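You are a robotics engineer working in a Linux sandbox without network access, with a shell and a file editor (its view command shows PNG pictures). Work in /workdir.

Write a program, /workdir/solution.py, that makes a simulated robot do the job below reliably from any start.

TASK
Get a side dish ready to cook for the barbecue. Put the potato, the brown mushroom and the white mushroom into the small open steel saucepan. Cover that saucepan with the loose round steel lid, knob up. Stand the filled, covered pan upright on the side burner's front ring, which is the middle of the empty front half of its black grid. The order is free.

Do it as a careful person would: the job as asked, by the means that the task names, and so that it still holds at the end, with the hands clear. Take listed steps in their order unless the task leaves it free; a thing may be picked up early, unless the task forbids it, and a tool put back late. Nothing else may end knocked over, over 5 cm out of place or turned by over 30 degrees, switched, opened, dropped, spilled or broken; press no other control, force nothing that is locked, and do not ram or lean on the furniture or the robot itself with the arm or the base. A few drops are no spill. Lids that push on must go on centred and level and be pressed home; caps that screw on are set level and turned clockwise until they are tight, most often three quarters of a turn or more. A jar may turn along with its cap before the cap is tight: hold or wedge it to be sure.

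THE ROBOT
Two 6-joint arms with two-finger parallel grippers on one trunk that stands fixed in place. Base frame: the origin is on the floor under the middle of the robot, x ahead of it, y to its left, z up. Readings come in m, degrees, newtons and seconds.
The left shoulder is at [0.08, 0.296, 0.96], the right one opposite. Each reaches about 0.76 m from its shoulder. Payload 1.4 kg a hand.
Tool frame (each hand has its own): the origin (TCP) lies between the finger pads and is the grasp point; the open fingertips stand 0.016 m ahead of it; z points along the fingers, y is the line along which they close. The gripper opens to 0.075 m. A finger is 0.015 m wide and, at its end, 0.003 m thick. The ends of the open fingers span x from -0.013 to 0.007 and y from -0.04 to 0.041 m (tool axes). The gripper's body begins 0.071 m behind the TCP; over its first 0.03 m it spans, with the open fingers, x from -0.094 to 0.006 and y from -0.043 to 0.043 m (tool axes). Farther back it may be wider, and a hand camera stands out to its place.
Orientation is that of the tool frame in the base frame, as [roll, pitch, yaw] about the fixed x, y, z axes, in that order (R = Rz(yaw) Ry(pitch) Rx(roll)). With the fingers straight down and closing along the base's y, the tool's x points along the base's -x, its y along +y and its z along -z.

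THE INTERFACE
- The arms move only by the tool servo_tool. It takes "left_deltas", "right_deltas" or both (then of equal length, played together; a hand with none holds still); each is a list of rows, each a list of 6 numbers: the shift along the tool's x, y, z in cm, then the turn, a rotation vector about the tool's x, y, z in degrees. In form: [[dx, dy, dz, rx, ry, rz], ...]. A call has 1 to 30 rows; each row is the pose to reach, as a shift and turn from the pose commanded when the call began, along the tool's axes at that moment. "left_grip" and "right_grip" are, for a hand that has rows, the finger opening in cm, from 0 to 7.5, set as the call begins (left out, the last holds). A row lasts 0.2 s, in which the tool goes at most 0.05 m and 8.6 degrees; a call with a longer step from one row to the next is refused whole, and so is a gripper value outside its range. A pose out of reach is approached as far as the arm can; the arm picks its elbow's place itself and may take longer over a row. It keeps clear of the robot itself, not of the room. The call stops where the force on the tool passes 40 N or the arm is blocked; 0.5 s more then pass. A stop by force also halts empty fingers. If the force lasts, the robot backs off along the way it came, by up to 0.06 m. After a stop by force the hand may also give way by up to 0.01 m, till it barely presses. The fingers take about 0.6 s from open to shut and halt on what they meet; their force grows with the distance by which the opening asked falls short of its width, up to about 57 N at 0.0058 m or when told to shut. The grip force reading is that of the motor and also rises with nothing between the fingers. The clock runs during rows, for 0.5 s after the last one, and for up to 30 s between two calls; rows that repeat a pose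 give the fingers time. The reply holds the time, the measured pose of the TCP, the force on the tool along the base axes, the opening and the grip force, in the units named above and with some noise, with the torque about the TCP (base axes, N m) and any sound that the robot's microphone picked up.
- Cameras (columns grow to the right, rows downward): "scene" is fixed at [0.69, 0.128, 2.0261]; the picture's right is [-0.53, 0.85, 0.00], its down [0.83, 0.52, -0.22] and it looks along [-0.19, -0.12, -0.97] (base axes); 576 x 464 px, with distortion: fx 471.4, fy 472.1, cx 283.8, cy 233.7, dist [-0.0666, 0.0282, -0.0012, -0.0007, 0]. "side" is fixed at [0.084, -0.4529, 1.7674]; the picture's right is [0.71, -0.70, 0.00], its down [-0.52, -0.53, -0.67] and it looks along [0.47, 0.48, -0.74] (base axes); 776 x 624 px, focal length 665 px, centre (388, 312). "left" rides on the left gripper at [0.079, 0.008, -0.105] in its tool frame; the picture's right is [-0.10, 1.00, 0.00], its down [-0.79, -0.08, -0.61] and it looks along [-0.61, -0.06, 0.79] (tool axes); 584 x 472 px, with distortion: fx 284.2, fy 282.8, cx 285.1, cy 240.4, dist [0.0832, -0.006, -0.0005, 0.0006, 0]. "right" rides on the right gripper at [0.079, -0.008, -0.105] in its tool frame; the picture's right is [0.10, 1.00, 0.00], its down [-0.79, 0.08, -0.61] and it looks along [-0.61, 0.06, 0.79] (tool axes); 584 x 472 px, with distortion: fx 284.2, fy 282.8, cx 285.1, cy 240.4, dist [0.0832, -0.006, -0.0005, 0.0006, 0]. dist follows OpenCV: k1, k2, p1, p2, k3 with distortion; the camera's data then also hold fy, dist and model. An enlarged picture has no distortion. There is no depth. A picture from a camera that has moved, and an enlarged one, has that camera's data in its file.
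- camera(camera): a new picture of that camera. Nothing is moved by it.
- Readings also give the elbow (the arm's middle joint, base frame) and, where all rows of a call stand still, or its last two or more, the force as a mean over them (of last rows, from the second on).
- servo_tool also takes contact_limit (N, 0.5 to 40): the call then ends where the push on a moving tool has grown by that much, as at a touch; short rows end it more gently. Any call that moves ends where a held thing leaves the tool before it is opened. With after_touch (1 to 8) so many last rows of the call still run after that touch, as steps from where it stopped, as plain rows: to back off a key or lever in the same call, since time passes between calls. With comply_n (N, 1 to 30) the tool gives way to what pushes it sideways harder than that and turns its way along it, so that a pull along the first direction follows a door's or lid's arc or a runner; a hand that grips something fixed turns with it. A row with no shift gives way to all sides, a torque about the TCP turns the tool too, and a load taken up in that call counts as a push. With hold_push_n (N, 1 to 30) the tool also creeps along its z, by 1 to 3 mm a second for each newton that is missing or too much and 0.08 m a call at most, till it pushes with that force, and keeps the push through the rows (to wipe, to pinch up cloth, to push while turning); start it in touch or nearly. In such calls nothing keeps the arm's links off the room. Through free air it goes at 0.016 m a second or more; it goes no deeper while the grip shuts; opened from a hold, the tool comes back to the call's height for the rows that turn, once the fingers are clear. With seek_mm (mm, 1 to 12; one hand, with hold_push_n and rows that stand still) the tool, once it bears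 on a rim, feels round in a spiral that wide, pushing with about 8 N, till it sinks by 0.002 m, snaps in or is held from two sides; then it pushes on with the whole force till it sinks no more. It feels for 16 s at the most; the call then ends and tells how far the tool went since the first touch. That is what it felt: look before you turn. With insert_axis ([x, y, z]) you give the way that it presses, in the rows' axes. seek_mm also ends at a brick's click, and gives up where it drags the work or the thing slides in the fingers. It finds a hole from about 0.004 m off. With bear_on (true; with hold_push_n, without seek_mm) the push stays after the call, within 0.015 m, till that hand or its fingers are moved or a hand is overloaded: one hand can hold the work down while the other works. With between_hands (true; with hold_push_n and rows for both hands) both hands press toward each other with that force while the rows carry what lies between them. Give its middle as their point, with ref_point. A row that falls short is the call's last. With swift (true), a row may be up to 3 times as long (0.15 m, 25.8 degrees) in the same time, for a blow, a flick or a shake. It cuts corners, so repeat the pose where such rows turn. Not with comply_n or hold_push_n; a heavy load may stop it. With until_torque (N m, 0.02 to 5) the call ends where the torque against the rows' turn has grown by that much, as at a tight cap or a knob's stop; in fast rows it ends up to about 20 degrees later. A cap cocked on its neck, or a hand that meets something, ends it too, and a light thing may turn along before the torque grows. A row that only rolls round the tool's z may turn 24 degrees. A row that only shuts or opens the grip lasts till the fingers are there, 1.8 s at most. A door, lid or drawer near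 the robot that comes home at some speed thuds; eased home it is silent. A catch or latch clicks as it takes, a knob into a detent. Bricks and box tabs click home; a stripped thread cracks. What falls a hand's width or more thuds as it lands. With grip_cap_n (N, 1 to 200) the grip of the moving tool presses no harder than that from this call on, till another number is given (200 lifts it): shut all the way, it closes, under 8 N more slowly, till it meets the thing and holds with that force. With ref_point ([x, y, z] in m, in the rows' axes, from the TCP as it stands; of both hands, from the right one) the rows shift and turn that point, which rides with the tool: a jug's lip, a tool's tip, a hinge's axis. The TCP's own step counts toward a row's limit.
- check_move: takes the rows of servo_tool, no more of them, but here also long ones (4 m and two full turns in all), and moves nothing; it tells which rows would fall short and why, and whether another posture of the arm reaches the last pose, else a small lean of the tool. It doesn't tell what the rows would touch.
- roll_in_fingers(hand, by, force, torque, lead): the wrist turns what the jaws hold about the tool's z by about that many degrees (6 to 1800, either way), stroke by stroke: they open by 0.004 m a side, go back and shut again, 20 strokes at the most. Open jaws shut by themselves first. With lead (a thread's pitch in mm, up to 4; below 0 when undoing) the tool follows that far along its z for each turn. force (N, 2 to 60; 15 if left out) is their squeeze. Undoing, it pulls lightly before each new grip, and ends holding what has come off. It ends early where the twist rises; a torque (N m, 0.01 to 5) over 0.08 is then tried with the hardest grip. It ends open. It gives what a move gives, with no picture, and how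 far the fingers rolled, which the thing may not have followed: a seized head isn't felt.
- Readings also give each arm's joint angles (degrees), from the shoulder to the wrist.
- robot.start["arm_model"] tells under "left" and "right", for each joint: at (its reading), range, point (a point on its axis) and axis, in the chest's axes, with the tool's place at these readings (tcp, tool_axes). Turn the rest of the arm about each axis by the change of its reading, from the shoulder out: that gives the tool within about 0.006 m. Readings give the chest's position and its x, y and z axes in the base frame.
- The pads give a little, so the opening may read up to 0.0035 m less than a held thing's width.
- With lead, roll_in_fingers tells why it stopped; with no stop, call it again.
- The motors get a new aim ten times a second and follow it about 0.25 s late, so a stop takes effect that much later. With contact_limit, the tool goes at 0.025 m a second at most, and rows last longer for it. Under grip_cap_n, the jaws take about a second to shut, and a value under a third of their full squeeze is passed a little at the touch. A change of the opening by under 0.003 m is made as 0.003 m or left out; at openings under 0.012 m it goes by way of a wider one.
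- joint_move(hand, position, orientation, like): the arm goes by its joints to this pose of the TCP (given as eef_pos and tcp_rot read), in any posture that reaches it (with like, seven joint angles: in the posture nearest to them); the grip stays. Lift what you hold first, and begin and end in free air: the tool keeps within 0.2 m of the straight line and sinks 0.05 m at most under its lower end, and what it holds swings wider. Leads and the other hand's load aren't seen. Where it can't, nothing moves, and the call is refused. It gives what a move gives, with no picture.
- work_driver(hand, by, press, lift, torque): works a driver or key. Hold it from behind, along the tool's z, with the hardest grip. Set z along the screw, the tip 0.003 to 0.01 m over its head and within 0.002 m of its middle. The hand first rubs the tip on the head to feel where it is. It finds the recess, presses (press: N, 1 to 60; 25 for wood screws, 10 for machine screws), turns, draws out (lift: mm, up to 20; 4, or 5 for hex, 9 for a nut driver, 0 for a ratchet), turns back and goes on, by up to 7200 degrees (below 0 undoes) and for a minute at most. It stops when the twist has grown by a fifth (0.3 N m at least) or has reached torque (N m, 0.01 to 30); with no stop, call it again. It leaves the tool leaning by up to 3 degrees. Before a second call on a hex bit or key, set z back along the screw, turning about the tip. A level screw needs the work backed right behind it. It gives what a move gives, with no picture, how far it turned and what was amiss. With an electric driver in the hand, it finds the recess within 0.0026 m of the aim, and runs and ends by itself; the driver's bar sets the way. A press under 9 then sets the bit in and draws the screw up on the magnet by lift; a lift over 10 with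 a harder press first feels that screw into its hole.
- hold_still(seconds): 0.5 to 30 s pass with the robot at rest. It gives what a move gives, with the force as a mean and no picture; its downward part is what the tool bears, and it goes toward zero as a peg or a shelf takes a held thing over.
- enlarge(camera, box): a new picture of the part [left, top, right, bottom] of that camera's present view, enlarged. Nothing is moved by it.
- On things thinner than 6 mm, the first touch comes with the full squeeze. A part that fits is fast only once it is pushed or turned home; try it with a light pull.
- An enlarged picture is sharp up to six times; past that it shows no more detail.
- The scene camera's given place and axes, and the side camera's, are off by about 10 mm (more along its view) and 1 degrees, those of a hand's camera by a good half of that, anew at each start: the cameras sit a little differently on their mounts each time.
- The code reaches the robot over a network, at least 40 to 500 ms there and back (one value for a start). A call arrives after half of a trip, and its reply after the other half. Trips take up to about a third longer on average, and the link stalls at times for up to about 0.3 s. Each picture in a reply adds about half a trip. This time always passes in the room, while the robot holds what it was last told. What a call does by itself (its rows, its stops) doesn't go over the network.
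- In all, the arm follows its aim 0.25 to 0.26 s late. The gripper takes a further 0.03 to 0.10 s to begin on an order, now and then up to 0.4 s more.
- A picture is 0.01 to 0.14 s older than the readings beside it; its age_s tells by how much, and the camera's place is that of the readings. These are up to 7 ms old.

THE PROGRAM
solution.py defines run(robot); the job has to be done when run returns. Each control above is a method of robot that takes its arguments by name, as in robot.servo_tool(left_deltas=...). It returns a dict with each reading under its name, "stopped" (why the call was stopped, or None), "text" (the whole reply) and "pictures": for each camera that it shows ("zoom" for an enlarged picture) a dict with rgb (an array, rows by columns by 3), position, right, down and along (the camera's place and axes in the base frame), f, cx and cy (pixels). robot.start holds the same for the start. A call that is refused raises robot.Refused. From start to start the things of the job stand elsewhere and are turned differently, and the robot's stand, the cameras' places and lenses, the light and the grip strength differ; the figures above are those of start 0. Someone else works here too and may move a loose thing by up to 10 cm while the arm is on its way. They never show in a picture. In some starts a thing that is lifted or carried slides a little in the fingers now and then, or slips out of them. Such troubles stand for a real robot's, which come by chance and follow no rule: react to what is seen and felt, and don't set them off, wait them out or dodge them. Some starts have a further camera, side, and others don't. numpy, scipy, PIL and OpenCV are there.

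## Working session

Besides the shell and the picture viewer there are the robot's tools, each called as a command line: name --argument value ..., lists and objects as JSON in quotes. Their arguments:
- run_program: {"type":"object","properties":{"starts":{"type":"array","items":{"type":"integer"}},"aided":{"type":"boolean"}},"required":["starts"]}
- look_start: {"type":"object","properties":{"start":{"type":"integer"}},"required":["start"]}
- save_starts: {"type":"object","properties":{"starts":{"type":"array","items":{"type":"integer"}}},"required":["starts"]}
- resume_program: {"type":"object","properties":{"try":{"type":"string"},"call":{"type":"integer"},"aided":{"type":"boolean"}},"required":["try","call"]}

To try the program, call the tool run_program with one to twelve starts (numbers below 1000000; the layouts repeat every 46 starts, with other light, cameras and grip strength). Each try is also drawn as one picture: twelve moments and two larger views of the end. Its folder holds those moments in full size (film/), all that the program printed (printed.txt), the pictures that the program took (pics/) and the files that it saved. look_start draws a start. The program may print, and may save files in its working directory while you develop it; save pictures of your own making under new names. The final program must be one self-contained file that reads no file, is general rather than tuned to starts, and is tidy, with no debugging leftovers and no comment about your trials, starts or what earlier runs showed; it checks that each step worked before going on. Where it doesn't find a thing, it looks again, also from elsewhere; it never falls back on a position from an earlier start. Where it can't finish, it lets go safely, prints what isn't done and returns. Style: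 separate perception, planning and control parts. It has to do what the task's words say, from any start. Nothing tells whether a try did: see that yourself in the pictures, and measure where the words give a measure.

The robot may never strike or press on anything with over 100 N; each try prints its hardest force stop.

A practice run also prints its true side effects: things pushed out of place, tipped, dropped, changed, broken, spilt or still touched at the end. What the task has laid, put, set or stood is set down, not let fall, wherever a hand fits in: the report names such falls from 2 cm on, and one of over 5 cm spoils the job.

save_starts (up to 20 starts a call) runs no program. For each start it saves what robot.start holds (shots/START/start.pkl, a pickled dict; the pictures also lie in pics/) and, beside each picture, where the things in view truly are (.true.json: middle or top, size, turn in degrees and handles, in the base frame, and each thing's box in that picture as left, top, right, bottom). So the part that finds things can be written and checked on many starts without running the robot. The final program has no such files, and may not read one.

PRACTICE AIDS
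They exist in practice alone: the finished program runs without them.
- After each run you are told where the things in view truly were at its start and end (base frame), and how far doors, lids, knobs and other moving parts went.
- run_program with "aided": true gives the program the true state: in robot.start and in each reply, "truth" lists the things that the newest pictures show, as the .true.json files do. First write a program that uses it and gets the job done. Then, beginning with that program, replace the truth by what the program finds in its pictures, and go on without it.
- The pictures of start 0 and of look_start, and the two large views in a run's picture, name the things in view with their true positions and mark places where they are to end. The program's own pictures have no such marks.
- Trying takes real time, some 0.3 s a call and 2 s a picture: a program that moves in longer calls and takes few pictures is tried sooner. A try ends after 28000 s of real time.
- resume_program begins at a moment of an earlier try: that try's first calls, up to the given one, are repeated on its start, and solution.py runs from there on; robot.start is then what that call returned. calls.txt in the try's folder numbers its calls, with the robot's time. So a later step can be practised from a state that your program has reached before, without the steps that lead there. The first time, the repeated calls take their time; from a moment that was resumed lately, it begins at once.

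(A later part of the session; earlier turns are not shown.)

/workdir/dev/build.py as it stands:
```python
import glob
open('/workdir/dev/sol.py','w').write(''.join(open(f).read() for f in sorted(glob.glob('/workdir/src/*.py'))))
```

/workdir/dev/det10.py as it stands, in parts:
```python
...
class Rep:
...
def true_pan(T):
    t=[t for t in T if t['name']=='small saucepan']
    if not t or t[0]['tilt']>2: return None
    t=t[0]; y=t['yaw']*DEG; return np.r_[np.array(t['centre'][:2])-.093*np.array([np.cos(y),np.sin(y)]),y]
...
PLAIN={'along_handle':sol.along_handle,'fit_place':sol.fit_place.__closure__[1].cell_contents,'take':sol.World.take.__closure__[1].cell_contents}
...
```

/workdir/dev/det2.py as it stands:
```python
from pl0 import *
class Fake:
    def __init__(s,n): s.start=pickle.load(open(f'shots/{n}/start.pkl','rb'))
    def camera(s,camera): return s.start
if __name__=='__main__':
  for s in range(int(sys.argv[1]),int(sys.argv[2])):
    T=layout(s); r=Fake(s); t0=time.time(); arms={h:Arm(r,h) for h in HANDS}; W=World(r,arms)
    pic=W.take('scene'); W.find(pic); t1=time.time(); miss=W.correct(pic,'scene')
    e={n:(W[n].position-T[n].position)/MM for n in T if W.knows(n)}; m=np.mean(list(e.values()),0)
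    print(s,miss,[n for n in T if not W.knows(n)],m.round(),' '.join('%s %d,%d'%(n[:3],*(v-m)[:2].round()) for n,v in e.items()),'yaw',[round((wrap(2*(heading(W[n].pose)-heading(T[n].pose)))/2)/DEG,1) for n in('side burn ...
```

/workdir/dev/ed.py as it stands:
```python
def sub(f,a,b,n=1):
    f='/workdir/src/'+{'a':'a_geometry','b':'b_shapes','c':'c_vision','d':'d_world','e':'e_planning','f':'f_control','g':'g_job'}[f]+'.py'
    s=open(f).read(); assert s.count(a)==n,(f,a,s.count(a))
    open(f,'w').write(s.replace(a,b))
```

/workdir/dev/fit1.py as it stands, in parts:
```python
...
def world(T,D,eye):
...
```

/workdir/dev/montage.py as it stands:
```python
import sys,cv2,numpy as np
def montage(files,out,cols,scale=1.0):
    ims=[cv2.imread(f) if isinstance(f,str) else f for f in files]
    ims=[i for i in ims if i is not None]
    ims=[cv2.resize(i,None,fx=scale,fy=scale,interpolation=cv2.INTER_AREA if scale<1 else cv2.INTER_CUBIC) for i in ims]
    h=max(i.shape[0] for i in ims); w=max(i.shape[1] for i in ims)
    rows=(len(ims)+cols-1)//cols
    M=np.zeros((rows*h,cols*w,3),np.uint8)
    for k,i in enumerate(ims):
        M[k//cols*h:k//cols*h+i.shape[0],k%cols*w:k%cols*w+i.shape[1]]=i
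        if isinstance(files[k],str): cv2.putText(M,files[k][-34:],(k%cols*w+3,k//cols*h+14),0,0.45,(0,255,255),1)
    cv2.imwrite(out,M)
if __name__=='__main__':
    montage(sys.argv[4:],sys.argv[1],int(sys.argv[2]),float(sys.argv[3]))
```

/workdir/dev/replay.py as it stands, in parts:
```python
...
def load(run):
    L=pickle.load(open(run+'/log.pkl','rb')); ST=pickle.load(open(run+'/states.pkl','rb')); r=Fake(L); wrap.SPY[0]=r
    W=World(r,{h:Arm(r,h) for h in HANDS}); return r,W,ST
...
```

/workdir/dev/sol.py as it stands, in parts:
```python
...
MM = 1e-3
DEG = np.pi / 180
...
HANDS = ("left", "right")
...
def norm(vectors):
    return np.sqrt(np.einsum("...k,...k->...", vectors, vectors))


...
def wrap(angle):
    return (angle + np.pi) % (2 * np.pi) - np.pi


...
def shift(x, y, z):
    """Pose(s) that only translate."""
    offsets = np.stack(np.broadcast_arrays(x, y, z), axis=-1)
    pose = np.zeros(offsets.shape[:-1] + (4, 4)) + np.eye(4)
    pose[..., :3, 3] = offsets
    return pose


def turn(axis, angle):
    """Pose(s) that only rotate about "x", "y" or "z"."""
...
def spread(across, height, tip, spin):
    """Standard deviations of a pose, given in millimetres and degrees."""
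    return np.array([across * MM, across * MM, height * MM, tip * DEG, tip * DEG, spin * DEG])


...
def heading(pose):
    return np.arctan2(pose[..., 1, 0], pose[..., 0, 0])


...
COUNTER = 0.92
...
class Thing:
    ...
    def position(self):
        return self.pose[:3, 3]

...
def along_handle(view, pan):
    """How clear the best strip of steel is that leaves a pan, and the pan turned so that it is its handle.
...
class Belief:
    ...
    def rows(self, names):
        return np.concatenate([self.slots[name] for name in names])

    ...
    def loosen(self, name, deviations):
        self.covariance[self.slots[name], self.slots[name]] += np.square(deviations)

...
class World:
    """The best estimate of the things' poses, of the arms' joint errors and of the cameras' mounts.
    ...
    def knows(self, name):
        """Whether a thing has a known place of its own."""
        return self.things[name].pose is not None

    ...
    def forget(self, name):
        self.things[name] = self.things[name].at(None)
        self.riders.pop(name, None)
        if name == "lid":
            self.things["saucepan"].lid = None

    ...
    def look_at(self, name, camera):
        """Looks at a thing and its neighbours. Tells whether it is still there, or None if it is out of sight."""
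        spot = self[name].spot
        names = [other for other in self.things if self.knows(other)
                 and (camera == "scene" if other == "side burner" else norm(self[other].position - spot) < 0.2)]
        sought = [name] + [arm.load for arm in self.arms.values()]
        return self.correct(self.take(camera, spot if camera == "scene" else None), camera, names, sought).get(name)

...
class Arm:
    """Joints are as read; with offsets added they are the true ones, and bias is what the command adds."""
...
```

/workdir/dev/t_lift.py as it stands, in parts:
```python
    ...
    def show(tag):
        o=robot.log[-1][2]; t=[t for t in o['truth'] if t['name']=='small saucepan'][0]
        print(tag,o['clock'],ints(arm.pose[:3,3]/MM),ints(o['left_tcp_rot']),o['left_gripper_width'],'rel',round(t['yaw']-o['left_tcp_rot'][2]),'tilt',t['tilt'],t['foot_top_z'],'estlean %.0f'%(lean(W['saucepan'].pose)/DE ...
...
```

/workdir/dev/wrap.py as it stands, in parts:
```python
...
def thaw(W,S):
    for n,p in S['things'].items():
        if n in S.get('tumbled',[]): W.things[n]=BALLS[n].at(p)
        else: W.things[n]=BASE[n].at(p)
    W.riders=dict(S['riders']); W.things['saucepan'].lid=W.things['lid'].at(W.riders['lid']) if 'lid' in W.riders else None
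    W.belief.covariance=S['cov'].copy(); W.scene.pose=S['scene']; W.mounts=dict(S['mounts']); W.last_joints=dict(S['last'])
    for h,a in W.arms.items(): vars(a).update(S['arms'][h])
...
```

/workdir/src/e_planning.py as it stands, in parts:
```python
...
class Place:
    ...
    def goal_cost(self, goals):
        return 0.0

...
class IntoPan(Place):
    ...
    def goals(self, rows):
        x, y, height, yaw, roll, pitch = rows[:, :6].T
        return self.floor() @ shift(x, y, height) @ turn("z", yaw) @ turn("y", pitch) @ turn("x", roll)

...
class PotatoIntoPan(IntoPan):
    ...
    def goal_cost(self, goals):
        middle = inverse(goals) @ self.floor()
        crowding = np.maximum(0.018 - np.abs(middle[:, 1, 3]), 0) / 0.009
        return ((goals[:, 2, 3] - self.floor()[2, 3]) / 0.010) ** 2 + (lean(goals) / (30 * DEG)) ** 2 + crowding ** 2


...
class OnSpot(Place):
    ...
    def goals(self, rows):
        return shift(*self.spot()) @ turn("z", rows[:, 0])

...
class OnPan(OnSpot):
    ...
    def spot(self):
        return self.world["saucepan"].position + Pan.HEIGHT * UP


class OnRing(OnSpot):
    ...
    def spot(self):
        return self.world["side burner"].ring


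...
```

run_program --starts '[67,70,58,8]' --aided true

```text
start 67: the program ran to its end; ended at 631 s after 290 calls; force stops 0; side effects: none; picture: runs/069_start67/film.png
truly, at the start (base frame, m): mushroom middle [0.524, 0.153, 0.942], turned -45.0 degrees; small saucepan middle [0.477, 0.022, 0.986], turned -167.0 degrees; mushroom middle [0.602, 0.171, 0.942], turned -45.0 degrees; potato middle [0.592, -0.098, 0.946], turned -45.0 degrees; small saucepan lid middle [0.76, -0.251, 0.939], turned -47.0 degrees; front ring top [0.563, 0.403, 0.948], turned -77.0 degrees; side burner igniter button middle [0.39, 0.389, 0.828], slid to -0.0 (shut 0.0, open 0.005); rear ring knob middle [0.39, 0.325, 0.766], turned to 0.0 degrees (shut 0.0, open 180.0); front ring knob middle [0.362, 0.446, 0.761], turned to 0.0 degrees (shut 0.0, open 180.0); side burner drip tray middle [0.568, 0.415, 0.65], slid to 0.0 (shut 0.0, open 0.36)
truly, at the end (base frame, m): mushroom middle [0.525, 0.41, 0.973], turned -26.0 degrees; small saucepan middle [0.476, 0.38, 1.014], turned -165.0 degrees; mushroom middle [0.545, 0.37, 0.972], turned -36.0 degrees; potato middle [0.579, 0.419, 0.978], turned -56.0 degrees; small saucepan lid middle [0.56, 0.407, 1.054], turned -50.0 degrees; front ring top [0.563, 0.403, 0.948], turned -77.0 degrees; rear ring knob middle [0.39, 0.325, 0.766], turned to 0.0 degrees (shut 0.0, open 180.0); front ring knob middle [0.362, 0.446, 0.761], turned to 0.0 degrees (shut 0.0, open 180.0)
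truly, parts that move: side burner igniter button slides from 0 (shut) to 5 (open) mm: -0 at the start, -0 to -0 on the way, -0 at the end; rear ring knob turns from 0 (shut) to 180 (open) degrees: 0 at the start, 0 to 0 on the way, 0 at the end; front ring knob turns from 0 (shut) to 180 (open) degrees: 0 at the start, 0 to 0 on the way, 0 at the end; side burner drip tray slides from 0 (shut) to 360 (open) mm: 0 at the start, 0 to 0 on the way, 0 at the end
12 PLAN l P PotatoIntoPan 5
52 PLAN l W MushroomIntoPan 7
101 PLAN l B MushroomIntoPan 8
142 PLAN l S OnRing 0
179 PLAN r L ForOtherHand 7
179 SLIDE -12,73,-90,-1 0.1
202 PLAN r L ForOtherHand 1
240 PLAN l L OnPan 1
290 Done: the filled and covered saucepan stands on the front ring.
cpu 206 clock 629.9 calls 291

start 70: the program ran to its end; ended at 598 s after 298 calls; force stops 0; side effects: none; picture: runs/069_start70/film.png
truly, at the start (base frame, m): mushroom middle [0.524, 0.011, 0.942], turned -45.0 degrees; small saucepan middle [0.477, -0.12, 0.986], turned -167.0 degrees; mushroom middle [0.602, 0.029, 0.942], turned -45.0 degrees; potato middle [0.609, -0.316, 0.946], turned -42.0 degrees; small saucepan lid middle [0.773, -0.271, 0.939], turned -137.0 degrees; front ring top [0.563, 0.262, 0.948], turned -77.0 degrees; side burner igniter button middle [0.39, 0.247, 0.828], slid to -0.0 (shut 0.0, open 0.005); front ring knob middle [0.362, 0.304, 0.761], turned to 0.0 degrees (shut 0.0, open 180.0); rear ring knob middle [0.39, 0.183, 0.766], turned to 0.0 degrees (shut 0.0, open 180.0); side burner drip tray middle [0.568, 0.273, 0.65], slid to 0.0 (shut 0.0, open 0.36); right igniter button middle [0.168, 0.668, 0.822], slid to -0.0 (shut 0.0, open 0.005); pan support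 middle [0.732, 0.311, 0.911], turned -77.0 degrees
truly, at the end (base frame, m): mushroom middle [0.562, 0.23, 0.984], turned 73.0 degrees; small saucepan middle [0.574, 0.18, 1.014], turned -83.0 degrees; mushroom middle [0.525, 0.26, 0.975], turned 88.0 degrees; potato middle [0.572, 0.288, 0.978], turned 140.0 degrees; small saucepan lid middle [0.561, 0.269, 1.054], turned -92.0 degrees; front ring top [0.563, 0.262, 0.948], turned -77.0 degrees; side burner igniter button middle [0.39, 0.247, 0.828], slid to -0.0 (shut 0.0, open 0.005); front ring knob middle [0.362, 0.304, 0.761], turned to 0.0 degrees (shut 0.0, open 180.0); rear ring knob middle [0.39, 0.183, 0.766], turned to 0.0 degrees (shut 0.0, open 180.0)
truly, parts that move: side burner igniter button slides from 0 (shut) to 5 (open) mm: -0 at the start, -0 to -0 on the way, -0 at the end; front ring knob turns from 0 (shut) to 180 (open) degrees: 0 at the start, 0 to 0 on the way, 0 at the end; rear ring knob turns from 0 (shut) to 180 (open) degrees: 0 at the start, 0 to 0 on the way, 0 at the end; side burner drip tray slides from 0 (shut) to 360 (open) mm: 0 at the start, 0 to 0 on the way, 0 at the end; right igniter button slides from 0 (shut) to 5 (open) mm: -0 at the start, -0 to -0 on the way, -0 at the end
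12 PLAN r P PotatoIntoPan 2
55 PLAN r B MushroomIntoPan 10
102 PLAN r W MushroomIntoPan 10
154 PLAN l S OnRing 2
189 PLAN r L ForOtherHand 43
189 SLIDE -7,72,-90,2 0.1
210 PLAN r L ForOtherHand 1
246 PLAN l L OnPan 1
298 Done: the filled and covered saucepan stands on the front ring.
cpu 229 clock 597.5 calls 299

start 58: the program ran to its end; ended at 519 s after 267 calls; force stops 0; side effects: none; picture: runs/069_start58/film.png
truly, at the start (base frame, m): mushroom middle [0.453, 0.082, 0.942], turned -45.0 degrees; small saucepan middle [0.406, -0.049, 0.986], turned -167.0 degrees; mushroom middle [0.531, 0.1, 0.942], turned -45.0 degrees; potato middle [0.521, -0.169, 0.946], turned -45.0 degrees; small saucepan lid middle [0.647, -0.322, 0.939], turned -140.0 degrees; front ring top [0.493, 0.333, 0.948], turned -77.0 degrees; side burner igniter button middle [0.319, 0.318, 0.828], slid to -0.0 (shut 0.0, open 0.005); front ring knob middle [0.292, 0.375, 0.761], turned to 0.0 degrees (shut 0.0, open 180.0); rear ring knob middle [0.32, 0.254, 0.766], turned to 0.0 degrees (shut 0.0, open 180.0); pan support middle [0.661, 0.382, 0.911], turned -77.0 degrees
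truly, at the end (base frame, m): mushroom middle [0.497, 0.296, 0.972], turned -25.0 degrees; small saucepan middle [0.407, 0.307, 1.014], turned -161.0 degrees; mushroom middle [0.455, 0.321, 0.976], turned 18.0 degrees; potato middle [0.513, 0.349, 0.978], turned -22.0 degrees; small saucepan lid middle [0.494, 0.334, 1.054], turned -63.0 degrees; front ring top [0.493, 0.332, 0.948], turned -77.0 degrees; rear ring knob middle [0.32, 0.254, 0.766], turned to 0.0 degrees (shut 0.0, open 180.0); pan support middle [0.661, 0.382, 0.911], turned -77.0 degrees
truly, parts that move: side burner igniter button slides from 0 (shut) to 5 (open) mm: -0 at the start, -0 to -0 on the way, -0 at the end; front ring knob turns from 0 (shut) to 180 (open) degrees: 0 at the start, 0 to 0 on the way, 0 at the end; rear ring knob turns from 0 (shut) to 180 (open) degrees: 0 at the start, 0 to 0 on the way, 0 at the end; side burner drip tray slides from 0 (shut) to 360 (open) mm: 0 at the start, 0 to 0 on the way, 0 at the end
11 PLAN r P PotatoIntoPan 1
46 PLAN l B MushroomIntoPan 3
89 PLAN l W MushroomIntoPan 6
143 PLAN l S OnRing 1
180 PLAN r L ForOtherHand 1
221 PLAN l L OnPan 1
267 Done: the filled and covered saucepan stands on the front ring.
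cpu 167 clock 518.0 calls 268

start 8: the program ran to its end; ended at 531 s after 278 calls; force stops 0; side effects: none; picture: runs/069_start8/film.png
truly, at the start (base frame, m): mushroom middle [0.524, 0.011, 0.942], turned -45.0 degrees; small saucepan middle [0.477, -0.12, 0.986], turned -167.0 degrees; mushroom middle [0.602, 0.029, 0.942], turned -45.0 degrees; potato middle [0.592, -0.24, 0.946], turned -45.0 degrees; small saucepan lid middle [0.745, -0.331, 0.939], turned -67.0 degrees; front ring top [0.563, 0.262, 0.948], turned -77.0 degrees; side burner igniter button middle [0.39, 0.247, 0.828], slid to -0.0 (shut 0.0, open 0.005); front ring knob middle [0.362, 0.304, 0.761], turned to 0.0 degrees (shut 0.0, open 180.0); rear ring knob middle [0.39, 0.183, 0.766], turned to 0.0 degrees (shut 0.0, open 180.0); side burner drip tray middle [0.568, 0.273, 0.65], slid to 0.0 (shut 0.0, open 0.36); right igniter button middle [0.168, 0.668, 0.822], slid to -0.0 (shut 0.0, open 0.005); pan support middle [0.732, 0.311, 0.911], turned -77.0 degrees
truly, at the end (base frame, m): mushroom middle [0.537, 0.283, 0.972], turned -37.0 degrees; small saucepan middle [0.49, 0.21, 1.014], turned -146.0 degrees; mushroom middle [0.535, 0.233, 0.975], turned 2.0 degrees; potato middle [0.59, 0.268, 0.978], turned 91.0 degrees; small saucepan lid middle [0.567, 0.259, 1.054], turned -66.0 degrees; front ring top [0.563, 0.262, 0.948], turned -77.0 degrees; front ring knob middle [0.362, 0.304, 0.761], turned to 0.0 degrees (shut 0.0, open 180.0); rear ring knob middle [0.39, 0.183, 0.766], turned to 0.0 degrees (shut 0.0, open 180.0)
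truly, parts that move: side burner igniter button slides from 0 (shut) to 5 (open) mm: -0 at the start, -0 to -0 on the way, -0 at the end; front ring knob turns from 0 (shut) to 180 (open) degrees: 0 at the start, 0 to 0 on the way, 0 at the end; rear ring knob turns from 0 (shut) to 180 (open) degrees: 0 at the start, 0 to 0 on the way, 0 at the end; side burner drip tray slides from 0 (shut) to 360 (open) mm: 0 at the start, 0 to 0 on the way, 0 at the end; right igniter button slides from 0 (shut) to 5 (open) mm: -0 at the start, -0 to -0 on the way, -0 at the end
12 PLAN r P PotatoIntoPan 3
53 PLAN r B MushroomIntoPan 6
101 PLAN r W MushroomIntoPan 13
153 PLAN r S OnRing 4
191 PLAN r L ForOtherHand 2
236 PLAN l L OnPan 1
278 Done: the filled and covered saucepan stands on the front ring.
cpu 201 clock 530.5 calls 279
```

View /workdir/runs/069_start70/film.png

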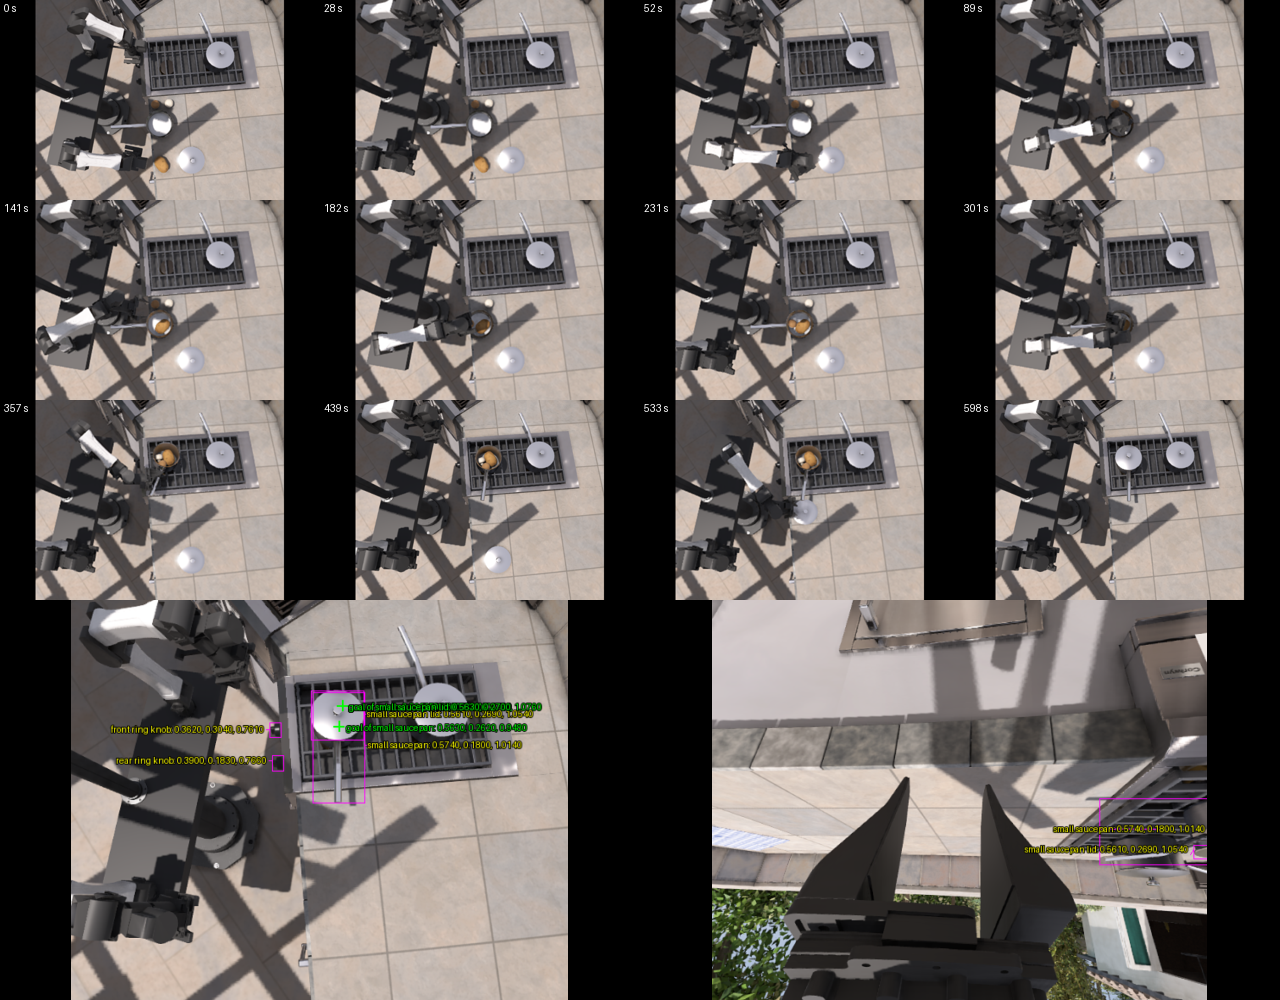

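```bash
cd /workdir; python3 dev/carries.py runs/069_*; awk '$1>=154' runs/069_start70/dbg.txt | grep -v -E "replan|way |fingers|settle|cand" | cut -c1-200
```

```text
069_58 l -50,76,-112 w15.6>15.6 f55 turn 6 slipyaw 1 tilt 2 4 foot 31 tcp [117   2  92] y [ 0.46 -0.02 -0.89] off [0 0 0 3 1 0]
069_67 l -48,75,-113 w15.7>15.7 f51 turn 2 slipyaw 1 tilt 2 5 foot 29 tcp [108   4  88] y [ 0.46 -0.   -0.89] off [ 0  0 -1  2 -1  4]
069_70 l -59,82,65 w15.6>15.4 f52 turn 69 slipyaw -3 tilt 3 6 foot 26 tcp [109   4  88] y [-0.47  0.01  0.88] off [ 0 -1  1 -2  0 -3]
069_8 r 84,82,115 w15.4>15.4 f57 turn 22 slipyaw -0 tilt 2 3 foot 32 tcp [128  -6  99] y [-0.44  0.02  0.9 ] off [ 0  1 -1  2 -1  1]
154   look s S81/88(0,-1,0) L99/14(0,0,0) 
154 SURVEY est  pan 565,-98,920 y-166 | L 209,-173,0 | P 15,-1,29 | B -33,-7,51 | W -16,35,52 | ring -1,361,28
154 SURVEY true pan 567,-98,920 y-167 | M -43,-5,38 top73 t37 | M -22,33,25 top64 t57 | P 16,-9,30 top57 t0 | L 206,-173,19 top39 t0 | ring -4,360,28
154 PLAN l S OnRing 2
154   row -59,82,65 -4,-6 [ 0.21  0.24  0.08 -1.7   0.01  0.  ]
157   look l S79/54(14,0,11) 
158   look s S79/88(0,0,0) 
161   look l S63/48(1,1,2) 
162   look s S80/88(0,0,0) 
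165   look l S70/42(0,0,2) 
167   look l S77/36(1,0,2) 
169   look l S75/35(2,-3,3) 
171   look s G84/103(0,0,0) S70/69(-5,2,7) 
174   look s G85/101(0,0,0) S70/69(-1,0,2) 
176   look s G85/101(0,0,0) S73/67(0,1,2) 
181   look s G87/97(0,0,0) S71/68(-5,3,4) 
183 LETGO S fall 0
188   look s G83/116(0,0,0) S53/104(0,0,0) L79/85(0,0,0) WEAK S
188   look s G83/119(0,0,0) L79/85(0,0,0) 
188   look s S63/104(0,0,0) WEAK S
188   look s S52/104(2,-6,0) 
189   look s G80/116(0,0,0) S59/88(0,-1,0) 
189 SURVEY est  pan 559,263,966 y-85 | L 216,-531,-46 | P 4,16,30 | B 2,-33,51 | W -37,-10,51 | ring 4,2,-18
189 SURVEY true pan 560,273,948 y-90 | M -5,-42,36 top71 t35 | M -39,-7,27 top62 t72 | P 12,15,30 top57 t0 | L 213,-544,-9 top11 t0 | ring 3,-11,0
189 PLAN r L ForOtherHand 43
189   row -5,62,29 0,8 [ 0.56  0.01  0.07  0.59 -0.02 -5.5   0.    0.14]
189 SLIDE -7,72,-90,2 0.1
192   look r L86/78(4,4,-1) 
193   look s L88/85(0,0,0) 
196   look r L78/57(0,1,2) 
197   look s L89/75(0,0,0) 
200   look r L78/56(0,-3,0) 
202   look r L78/53(0,0,1) 
209   look s G83/116(0,0,0) S57/104(1,-1,0) L76/85(7,-3,0) 
210   look s G82/116(0,0,0) S57/88(0,0,0) 
210 SURVEY est  pan 559,261,966 y-85 | L 138,-538,-46 | P 4,16,30 | B 2,-33,51 | W -37,-9,51 | ring 3,3,-18
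210 SURVEY true pan 560,273,948 y-90 | M -5,-42,36 top71 t35 | M -39,-7,27 top62 t72 | P 12,15,30 top57 t0 | L 136,-552,-9 top11 t0 | ring 3,-11,0
210 PLAN r L ForOtherHand 1
210   row 9,52,0 -2,4 [ 0.72  0.04  0.    0.59 -0.02  0.94  0.01  0.11]
213   look r L88/78(1,2,-6) 
214   look s L94/85(0,0,0) 
218   look r L87/69(0,3,2) 
219   look s L93/64(0,0,0) 
221   look r L82/66(1,1,1) 
223   look r L79/56(1,0,1) 
226   look r L80/41(0,0,0) 
228   look s G82/116(0,0,0) S60/88(0,0,0) 
232   look s G83/116(0,0,0) S59/88(0,0,0) 
236   look s G83/116(0,0,0) S59/88(0,0,0) 
238   look s G83/116(0,0,0) S62/88(0,0,0) 
240   look s G83/116(0,0,0) S63/88(0,0,0) 
240 LETGO L fall 0
245   look s G83/116(0,0,0) S55/104(0,0,0) L76/82(-2,-2,0) 
246   look s G83/116(0,0,0) S61/88(0,0,0) 
246 SURVEY est  pan 558,261,967 y-85 | L 27,-282,-45 | P 4,16,30 | B 2,-33,51 | W -37,-9,52 | ring 4,4,-18
246 SURVEY true pan 560,273,948 y-90 | M -5,-42,36 top71 t35 | M -39,-7,27 top62 t72 | P 12,15,30 top57 t0 | L 26,-295,-9 top11 t0 | ring 3,-11,0
246 PLAN l L OnPan 1
246   row 7,55,0 -2,4 [ 0.84  0.13  0.05 -5.42  0.    0.03]
249   look l L77/67(5,-5,0) 
250   look s G42/14(0,0,0) L86/86(0,1,0) 
254   look l L79/67(4,-1,4) 
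255   look s G60/20(0,0,0) L85/70(0,0,0) 
260   look l L79/59(2,1,2) 
265   look l L71/55(0,-3,1) 
270   look l L72/40(-1,0,0) 
273   look l S37/33(0,0,0) L46/37(0,0,0) WEAK SL
273   look l S83/40(0,0,0) WEAK S
273   look l S87/41(-9,7,-22) 
273   look l L54/37(0,0,0) WEAK L
273   look l L46/37(-1,1,1) 
274   look s G87/96(0,0,0) S61/53(0,0,0) L91/44(-4,3,1) 
276   look l S86/36(1,0,0) L57/37(0,0,-1) 
277   look s G88/95(0,0,0) S60/50(0,0,0) L94/43(-1,2,0) 
279   look l S54/44(0,0,0) L56/37(0,0,0) WEAK S
279   look l L54/37(0,0,0) WEAK L
279   look l S80/40(-1,1,-1) 
279   look l L57/37(0,0,0) WEAK L
279   look l L55/37(0,0,0) 
280   look s G87/95(0,0,0) S66/27(-1,0,0) L92/43(-1,0,0) 
285   look l S75/35(0,0,0) L52/38(0,0,0) WEAK L
285   look l S73/37(0,1,-1) 
285   look l L61/38(0,0,0) WEAK L
285   look l L52/38(0,0,0) 
286   look s G89/96(0,0,0) S75/24(0,0,0) L88/43(-1,1,0) 
291   look l S96/13(0,0,0) L55/38(0,0,-1) 
292   look s G88/97(0,0,0) S76/24(0,0,0) L87/43(-1,1,0) 
292 LETGO L fall 0
297   look s G86/120(0,0,0) S69/40(1,1,0) L81/85(1,-3,0) 
298   look s G84/121(0,0,0) S79/24(0,0,0) L78/85(0,0,0) 
298 SURVEY est  pan 560,264,966 y-80 | L -1,-2,85 | P 2,16,30 | B 3,-33,51 | W -38,-13,51 | ring 4,0,-17
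298 SURVEY true pan 563,272,948 y-83 | M -1,-42,36 top70 t35 | M -38,-12,27 top62 t72 | P 9,16,30 top57 t0 | L -2,-3,106 top125 t0 | ring 0,-10,0
298 Done: the filled and covered saucepan stands on the front ring.
```

```bash
cd /workdir && python3 dev/montage.py /tmp/v.png 2 1.0 runs/069_start70/look_171.jpg runs/069_start70/look_181.jpg runs/069_start70/look_189.jpg runs/069_start70/look_273b.jpg; for r in 58 67 8; do grep -A12 "LETGO S" runs/069_start$r/dbg.txt | grep SURVEY | cut -c1-130; tail -3 runs/069_start$r/dbg.txt | head -2 | cut -c1-150; done
```

```text
180 SURVEY est  pan 485,333,957 y-161 | L 141,-657,-37 | P 15,13,29 | B 9,-38,46 | W -34,-10,48 | ring 1,-1,-9
180 SURVEY true pan 495,337,948 y-161 | M 2,-41,24 top61 t45 | M -40,-16,28 top56 t15 | P 18,12,30 top57 t0 | L 152,-659,-9 top11 
267 SURVEY est  pan 487,332,957 y-161 | L -3,-3,87 | P 14,13,30 | B 6,-37,47 | W -37,-9,47 | ring -1,-1,-9
267 SURVEY true pan 495,337,948 y-161 | M 2,-41,24 top61 t45 | M -40,-16,28 top56 t15 | P 18,12,30 top57 t0 | L -1,-3,106 top125 t0 | ring -2,-5,0
179 SURVEY est  pan 562,402,960 y-164 | L 191,-650,-40 | P 20,4,29 | B -31,12,51 | W -5,-37,53 | ring -1,3,-13
179 SURVEY true pan 566,404,948 y-165 | M -41,6,25 top58 t49 | M -21,-34,24 top62 t45 | P 13,15,30 top57 t0 | L 194,-655,-9 top11 
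290 SURVEY est  pan 554,407,957 y-162 | L 4,0,86 | P 21,5,29 | B -31,12,50 | W -3,-36,54 | ring 8,1,-11
290 SURVEY true pan 566,404,948 y-165 | M -41,6,25 top58 t49 | M -21,-34,24 top62 t45 | P 13,15,30 top57 t0 | L -6,3,106 top127 t1 | ring -3,-1,0
191 SURVEY est  pan 561,251,960 y-144 | L 176,-588,-41 | P 16,6,29 | B -29,22,48 | W -20,-19,52 | ring -1,4,-13
191 SURVEY true pan 567,262,948 y-146 | M -30,21,24 top58 t48 | M -32,-29,27 top56 t10 | P 23,6,30 top57 t0 | L 178,-593,-9 top11 
278 SURVEY est  pan 562,251,960 y-145 | L 0,-1,86 | P 17,6,29 | B -28,22,48 | W -19,-19,52 | ring -2,5,-13
278 SURVEY true pan 567,262,948 y-146 | M -30,21,24 top58 t48 | M -32,-29,27 top56 t10 | P 23,6,30 top57 t0 | L 0,-3,106 top125 t0 | ring -4,0,0
```

View /tmp/v.png

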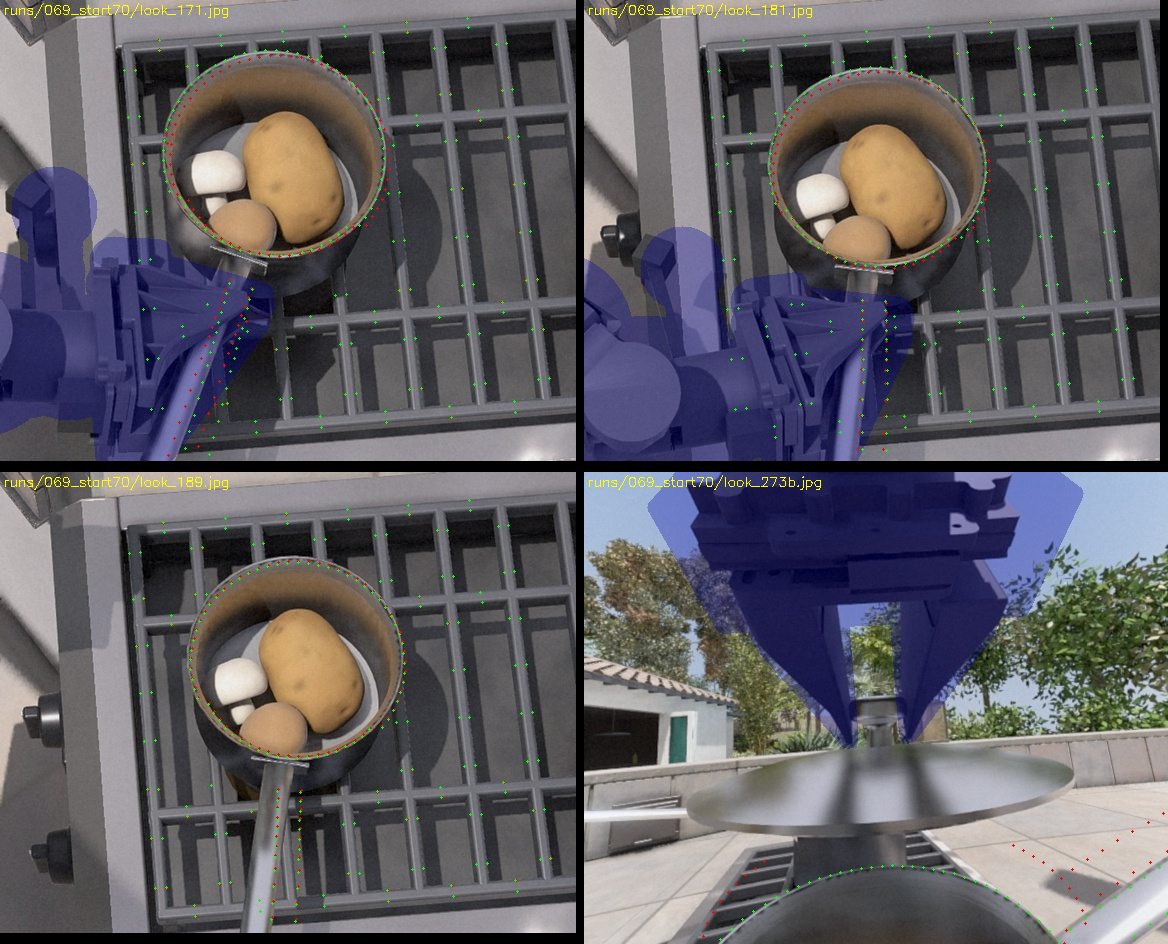

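```bash
cd /workdir && cat > dev/track.py <<'EOF'
"""True pose of a thing over the calls of a run, printed where it changes."""
import sys,pickle,numpy as np
r,name=sys.argv[1],{'S':'small saucepan','L':'small saucepan lid','P':'potato'}[sys.argv[2]]; a=int(sys.argv[3]) if len(sys.argv)>3 else 0
L=pickle.load(open(r+'/log.pkl','rb')); last=None
for k in range(a,len(L)):
    T=[t for t in L[k][2].get('truth',[]) if t['name']==name]
    if T:
        t=T[0]; v=np.r_[np.array(t['centre'])*1e3,t['yaw'],t['tilt']]
        if last is None or np.abs(v-last).max()>.9: print(k,L[k][0],np.round(v).astype(int)); last=v
EOF
python3 dev/track.py runs/069_start70 S 175; awk '$1>=270 && $1<=293' runs/069_start70/dbg.txt | grep -E "settle|replan|way"; for r in 58 67 8; do echo $r; python3 dev/track.py runs/069_start$r S 192; done
```

```text
175 servo_tool [ 553  183 1030  -92    6]
177 servo_tool [ 559  184 1027  -90    5]
178 servo_tool [ 561  185 1026  -89    5]
179 servo_tool [ 562  185 1026  -89    5]
180 servo_tool [ 562  184 1025  -89    4]
182 servo_tool [ 562  182 1019  -89    2]
183 servo_tool [ 560  181 1016  -90    1]
184 servo_tool [ 560  180 1014  -90    0]
256 servo_tool [ 561  180 1014  -90    0]
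257 servo_tool [ 561  180 1014  -89    0]
258 servo_tool [ 562  180 1014  -89    0]
261 servo_tool [ 573  180 1014  -83    0]
271 servo_tool [ 574  180 1014  -83    0]
270   replan 0.0
270   way 1.5
274   replan 0.0
275   settle 0,1,1,0,0,0 -> 0,1,1,0,0,0
277   replan 0.0
278   settle -1,1,1,0,0,0 -> -1,1,1,0,0,0
280   replan 0.0
284   settle -1,1,4,0,-1,0 -> 0,1,-1,0,0,0
286   replan 0.0
290   settle 1,0,-7,0,1,0 -> 0,-1,0,0,0,0
292   settle 1,-1,0,0,0,0 -> 1,-1,0,0,0,0
58
192 servo_tool [ 407  307 1014 -161    0]
67
192 servo_tool [ 476  380 1014 -165    0]
8
192 servo_tool [ 490  210 1014 -146    0]
```

```bash
cd /workdir && python3 dev/montage.py /tmp/v.png 3 0.75 runs/069_start70/look_274.jpg runs/069_start70/look_276.jpg runs/069_start70/look_280.jpg runs/069_start70/look_285.jpg runs/069_start70/look_286.jpg runs/069_start70/look_298.jpg
```

```text
(no output)
```

View /tmp/v.png

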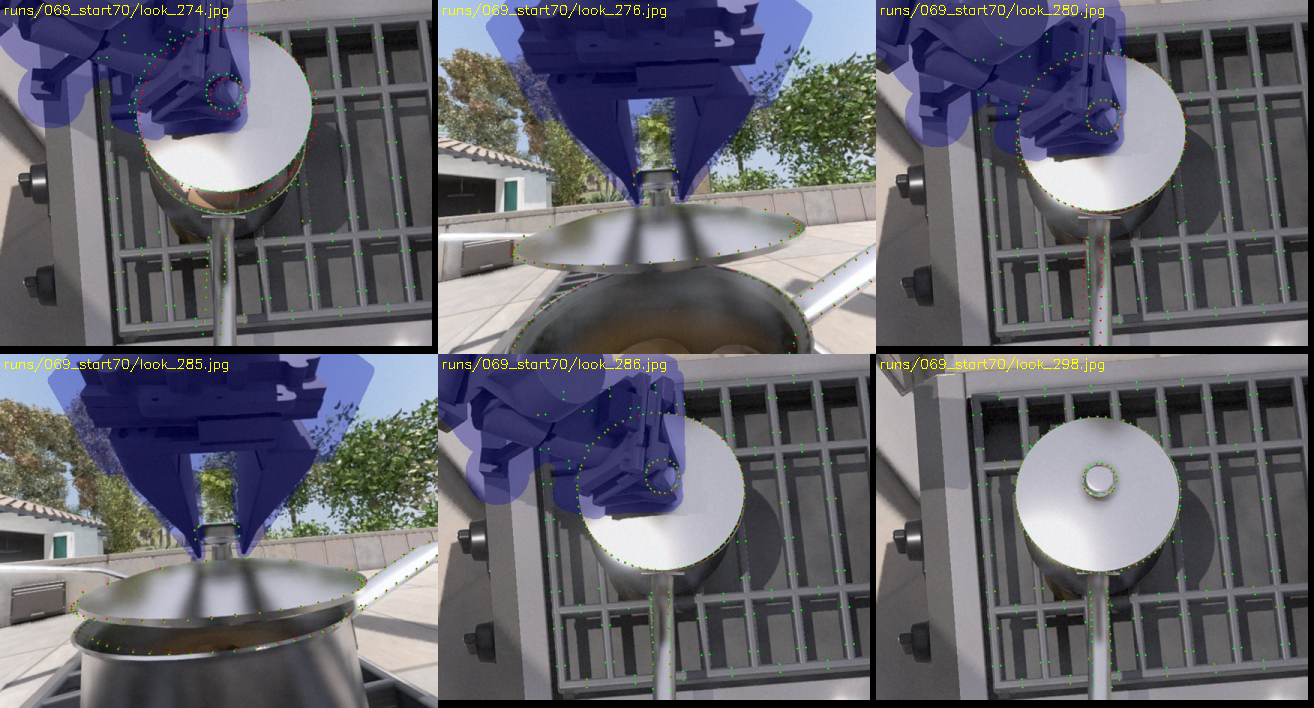

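```bash
cd /workdir && cat > dev/det11.py <<'EOF'
"""along_handle on logged overviews and zooms of the standing pan: yaw error and merit."""
from det10 import *
def one(key):
    L=pickle.load(open(key+'/log.pkl','rb')); ST=pickle.load(open(key+'/states.pkl','rb')); out=[]
    for k in sorted(ST):
        if L[k][0]=='camera' and L[k][1]['camera']=='scene' and not any(a['load'] for a in ST[k]['arms'].values()) and ST[k]['things']['saucepan'] is not None:
            tp=true_pan(L[k][2].get('truth',[]))
            if tp is None: continue
            r=Rep(L[0][2],L[k][2]); W=World(r,{h:Arm(r,h) for h in HANDS}); thaw(W,ST[k]); pic=PLAIN['take'](W,'scene'); pan=W['saucepan']
            if norm(pan.position[:2]-tp[:2])>.03: continue
            m,p=sol.along_handle(pic,pan)
            out.append((key[5:]+':%d'%k,pan.position[2]>.935,m,wrap(heading(p.pose)-tp[2])/DEG,wrap(heading(pan.pose)-tp[2])/DEG))
    return out
if __name__=='__main__':
    keys=[r for r in sorted(glob.glob('runs/05[4567]_*')+glob.glob('runs/0[67][09]_*')) if r[5:]!='057_start58' and os.path.exists(r+'/states.pkl')]
    R=[x for o in mp.Pool(2).imap(one,keys) for x in o]
    for g in (False,True):
        A=np.array([r[2:] for r in R if r[1]==g]); print('grid' if g else 'counter',len(A),'merit',np.percentile(A[:,0],[0,5,50,100]),'err',np.percentile(A[:,1],[0,2,10,50,90,98,100]),'est',np.percentile(A[:,2],[0,2,10,50,90,98,100]))
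    print([(r[0],round(r[2],2),round(r[3])) for r in R if abs(r[3])>3.5])
EOF
OMP_NUM_THREADS=1 python3 dev/det11.py
```

```text
counter 141 merit [0.23 0.25 0.29 0.3 ] err [-3.  -1.7 -1.   0.5  1.   2.   2.5] est [-8.37 -4.97 -1.42 -0.19  1.56  2.3   6.72]
grid 37 merit [0.13 0.14 0.25 0.29] err [-1.   -1.   -0.7   0.    1.7   2.56  4.  ] est [-5.38 -4.79 -1.14  1.04  4.74  8.16  9.06]
[('057_start66:221', np.float64(0.25), 4)]
```

```bash
cd /workdir && PYTHONPATH=dev python3 - <<'EOF'
from ed import sub
sub('d','''                merit, pan = along_handle(picture, self["saucepan"])
                if merit > 0.15 and abs(wrap(heading(pan.pose) - heading(self["saucepan"].pose))) > 7 * DEG:
                    self.forget("saucepan")
''','''                self.check_handle(picture)
''')
sub('d','''    def search(self, camera):
''','''    def check_handle(self, picture):
        """Turns the pan to where its handle shows; the farther that is, the clearer it has to show."""
        merit, pan = along_handle(picture, self["saucepan"])
        angle = abs(wrap(heading(pan.pose) - heading(self["saucepan"].pose)))
        if angle > 3 * DEG and merit > (0.12 if angle < 20 * DEG else 0.2):
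            self.things["saucepan"] = pan
            self.belief.loosen("saucepan", spread(2, 0, 0, 1))

    def search(self, camera):
''')
sub('d','''        spot = self[name].spot
        names = [other for other in self.things if self.knows(other)
                 and (camera == "scene" if other == "side burner" else norm(self[other].position - spot) < 0.2)]
        sought = [name] + [arm.load for arm in self.arms.values()]
''','''        spot, sought = self[name].spot, [name] + [arm.load for arm in self.arms.values()]
        names = [other for other in self.things if self.knows(other) and (
            camera == "scene" if other == "side burner" else other in sought or norm(self[other].position - spot) < 0.2)]
''')
sub('g','''        close = self.world.look_at(name, self.hand) if name != "side burner" else None
''','''        close = self.world.look_at(name, self.hand)
''')
sub('e','''    def rest_level(self, goals):
        """The height at which the thing comes to rest."""
        return goals[..., 2, 3]

''','')
sub('e','''    """A family of placements. Subclasses give the thing's poses, their cost and the rise to the entry above them.

    The last two''','''    """A family of placements. Subclasses give the thing's poses, their cost and the level at which it comes to rest.

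    The last two''')
sub('e','''    def goal_cost(self, goals):
        return 0.0

''','')
sub('e','''        return shift(*self.spot()) @ turn("z", rows[:, 0])
''','''        return shift(*self.spot()) @ turn("z", rows[:, 0])

    def rest_level(self, goals):
        return self.spot()[2]
''')
sub('e','''        return shift(rows[:, 0], rows[:, 1], COUNTER + self.world[self.name].rest_height) @ turn("z", rows[:, 2])
''','''        return shift(rows[:, 0], rows[:, 1], self.rest_level(None)) @ turn("z", rows[:, 2])

    def rest_level(self, goals):
        return COUNTER + self.world[self.name].rest_height
''')
sub('e','32 * MM, 50 * DEG','32 * MM, 35 * DEG')
EOF
python3 dev/build.py; grep -n "def rise" -B2 -A3 src/e_planning.py | head -20
```

```text
130-        return self.world.standing(self.name)
131-
132:    def rise(self, goals):
133-        return 0.04
134-
135-    def exits(self, releases, entries):
--
165-        return self.floor() @ shift(x, y, height) @ turn("z", yaw) @ turn("y", pitch) @ turn("x", roll)
166-
167:    def rise(self, goals):
168-        return self.floor()[2, 3] + Pan.HEIGHT + 0.014 - goals[:, 2, 3]
169-
170-    def exits(self, releases, entries):
```

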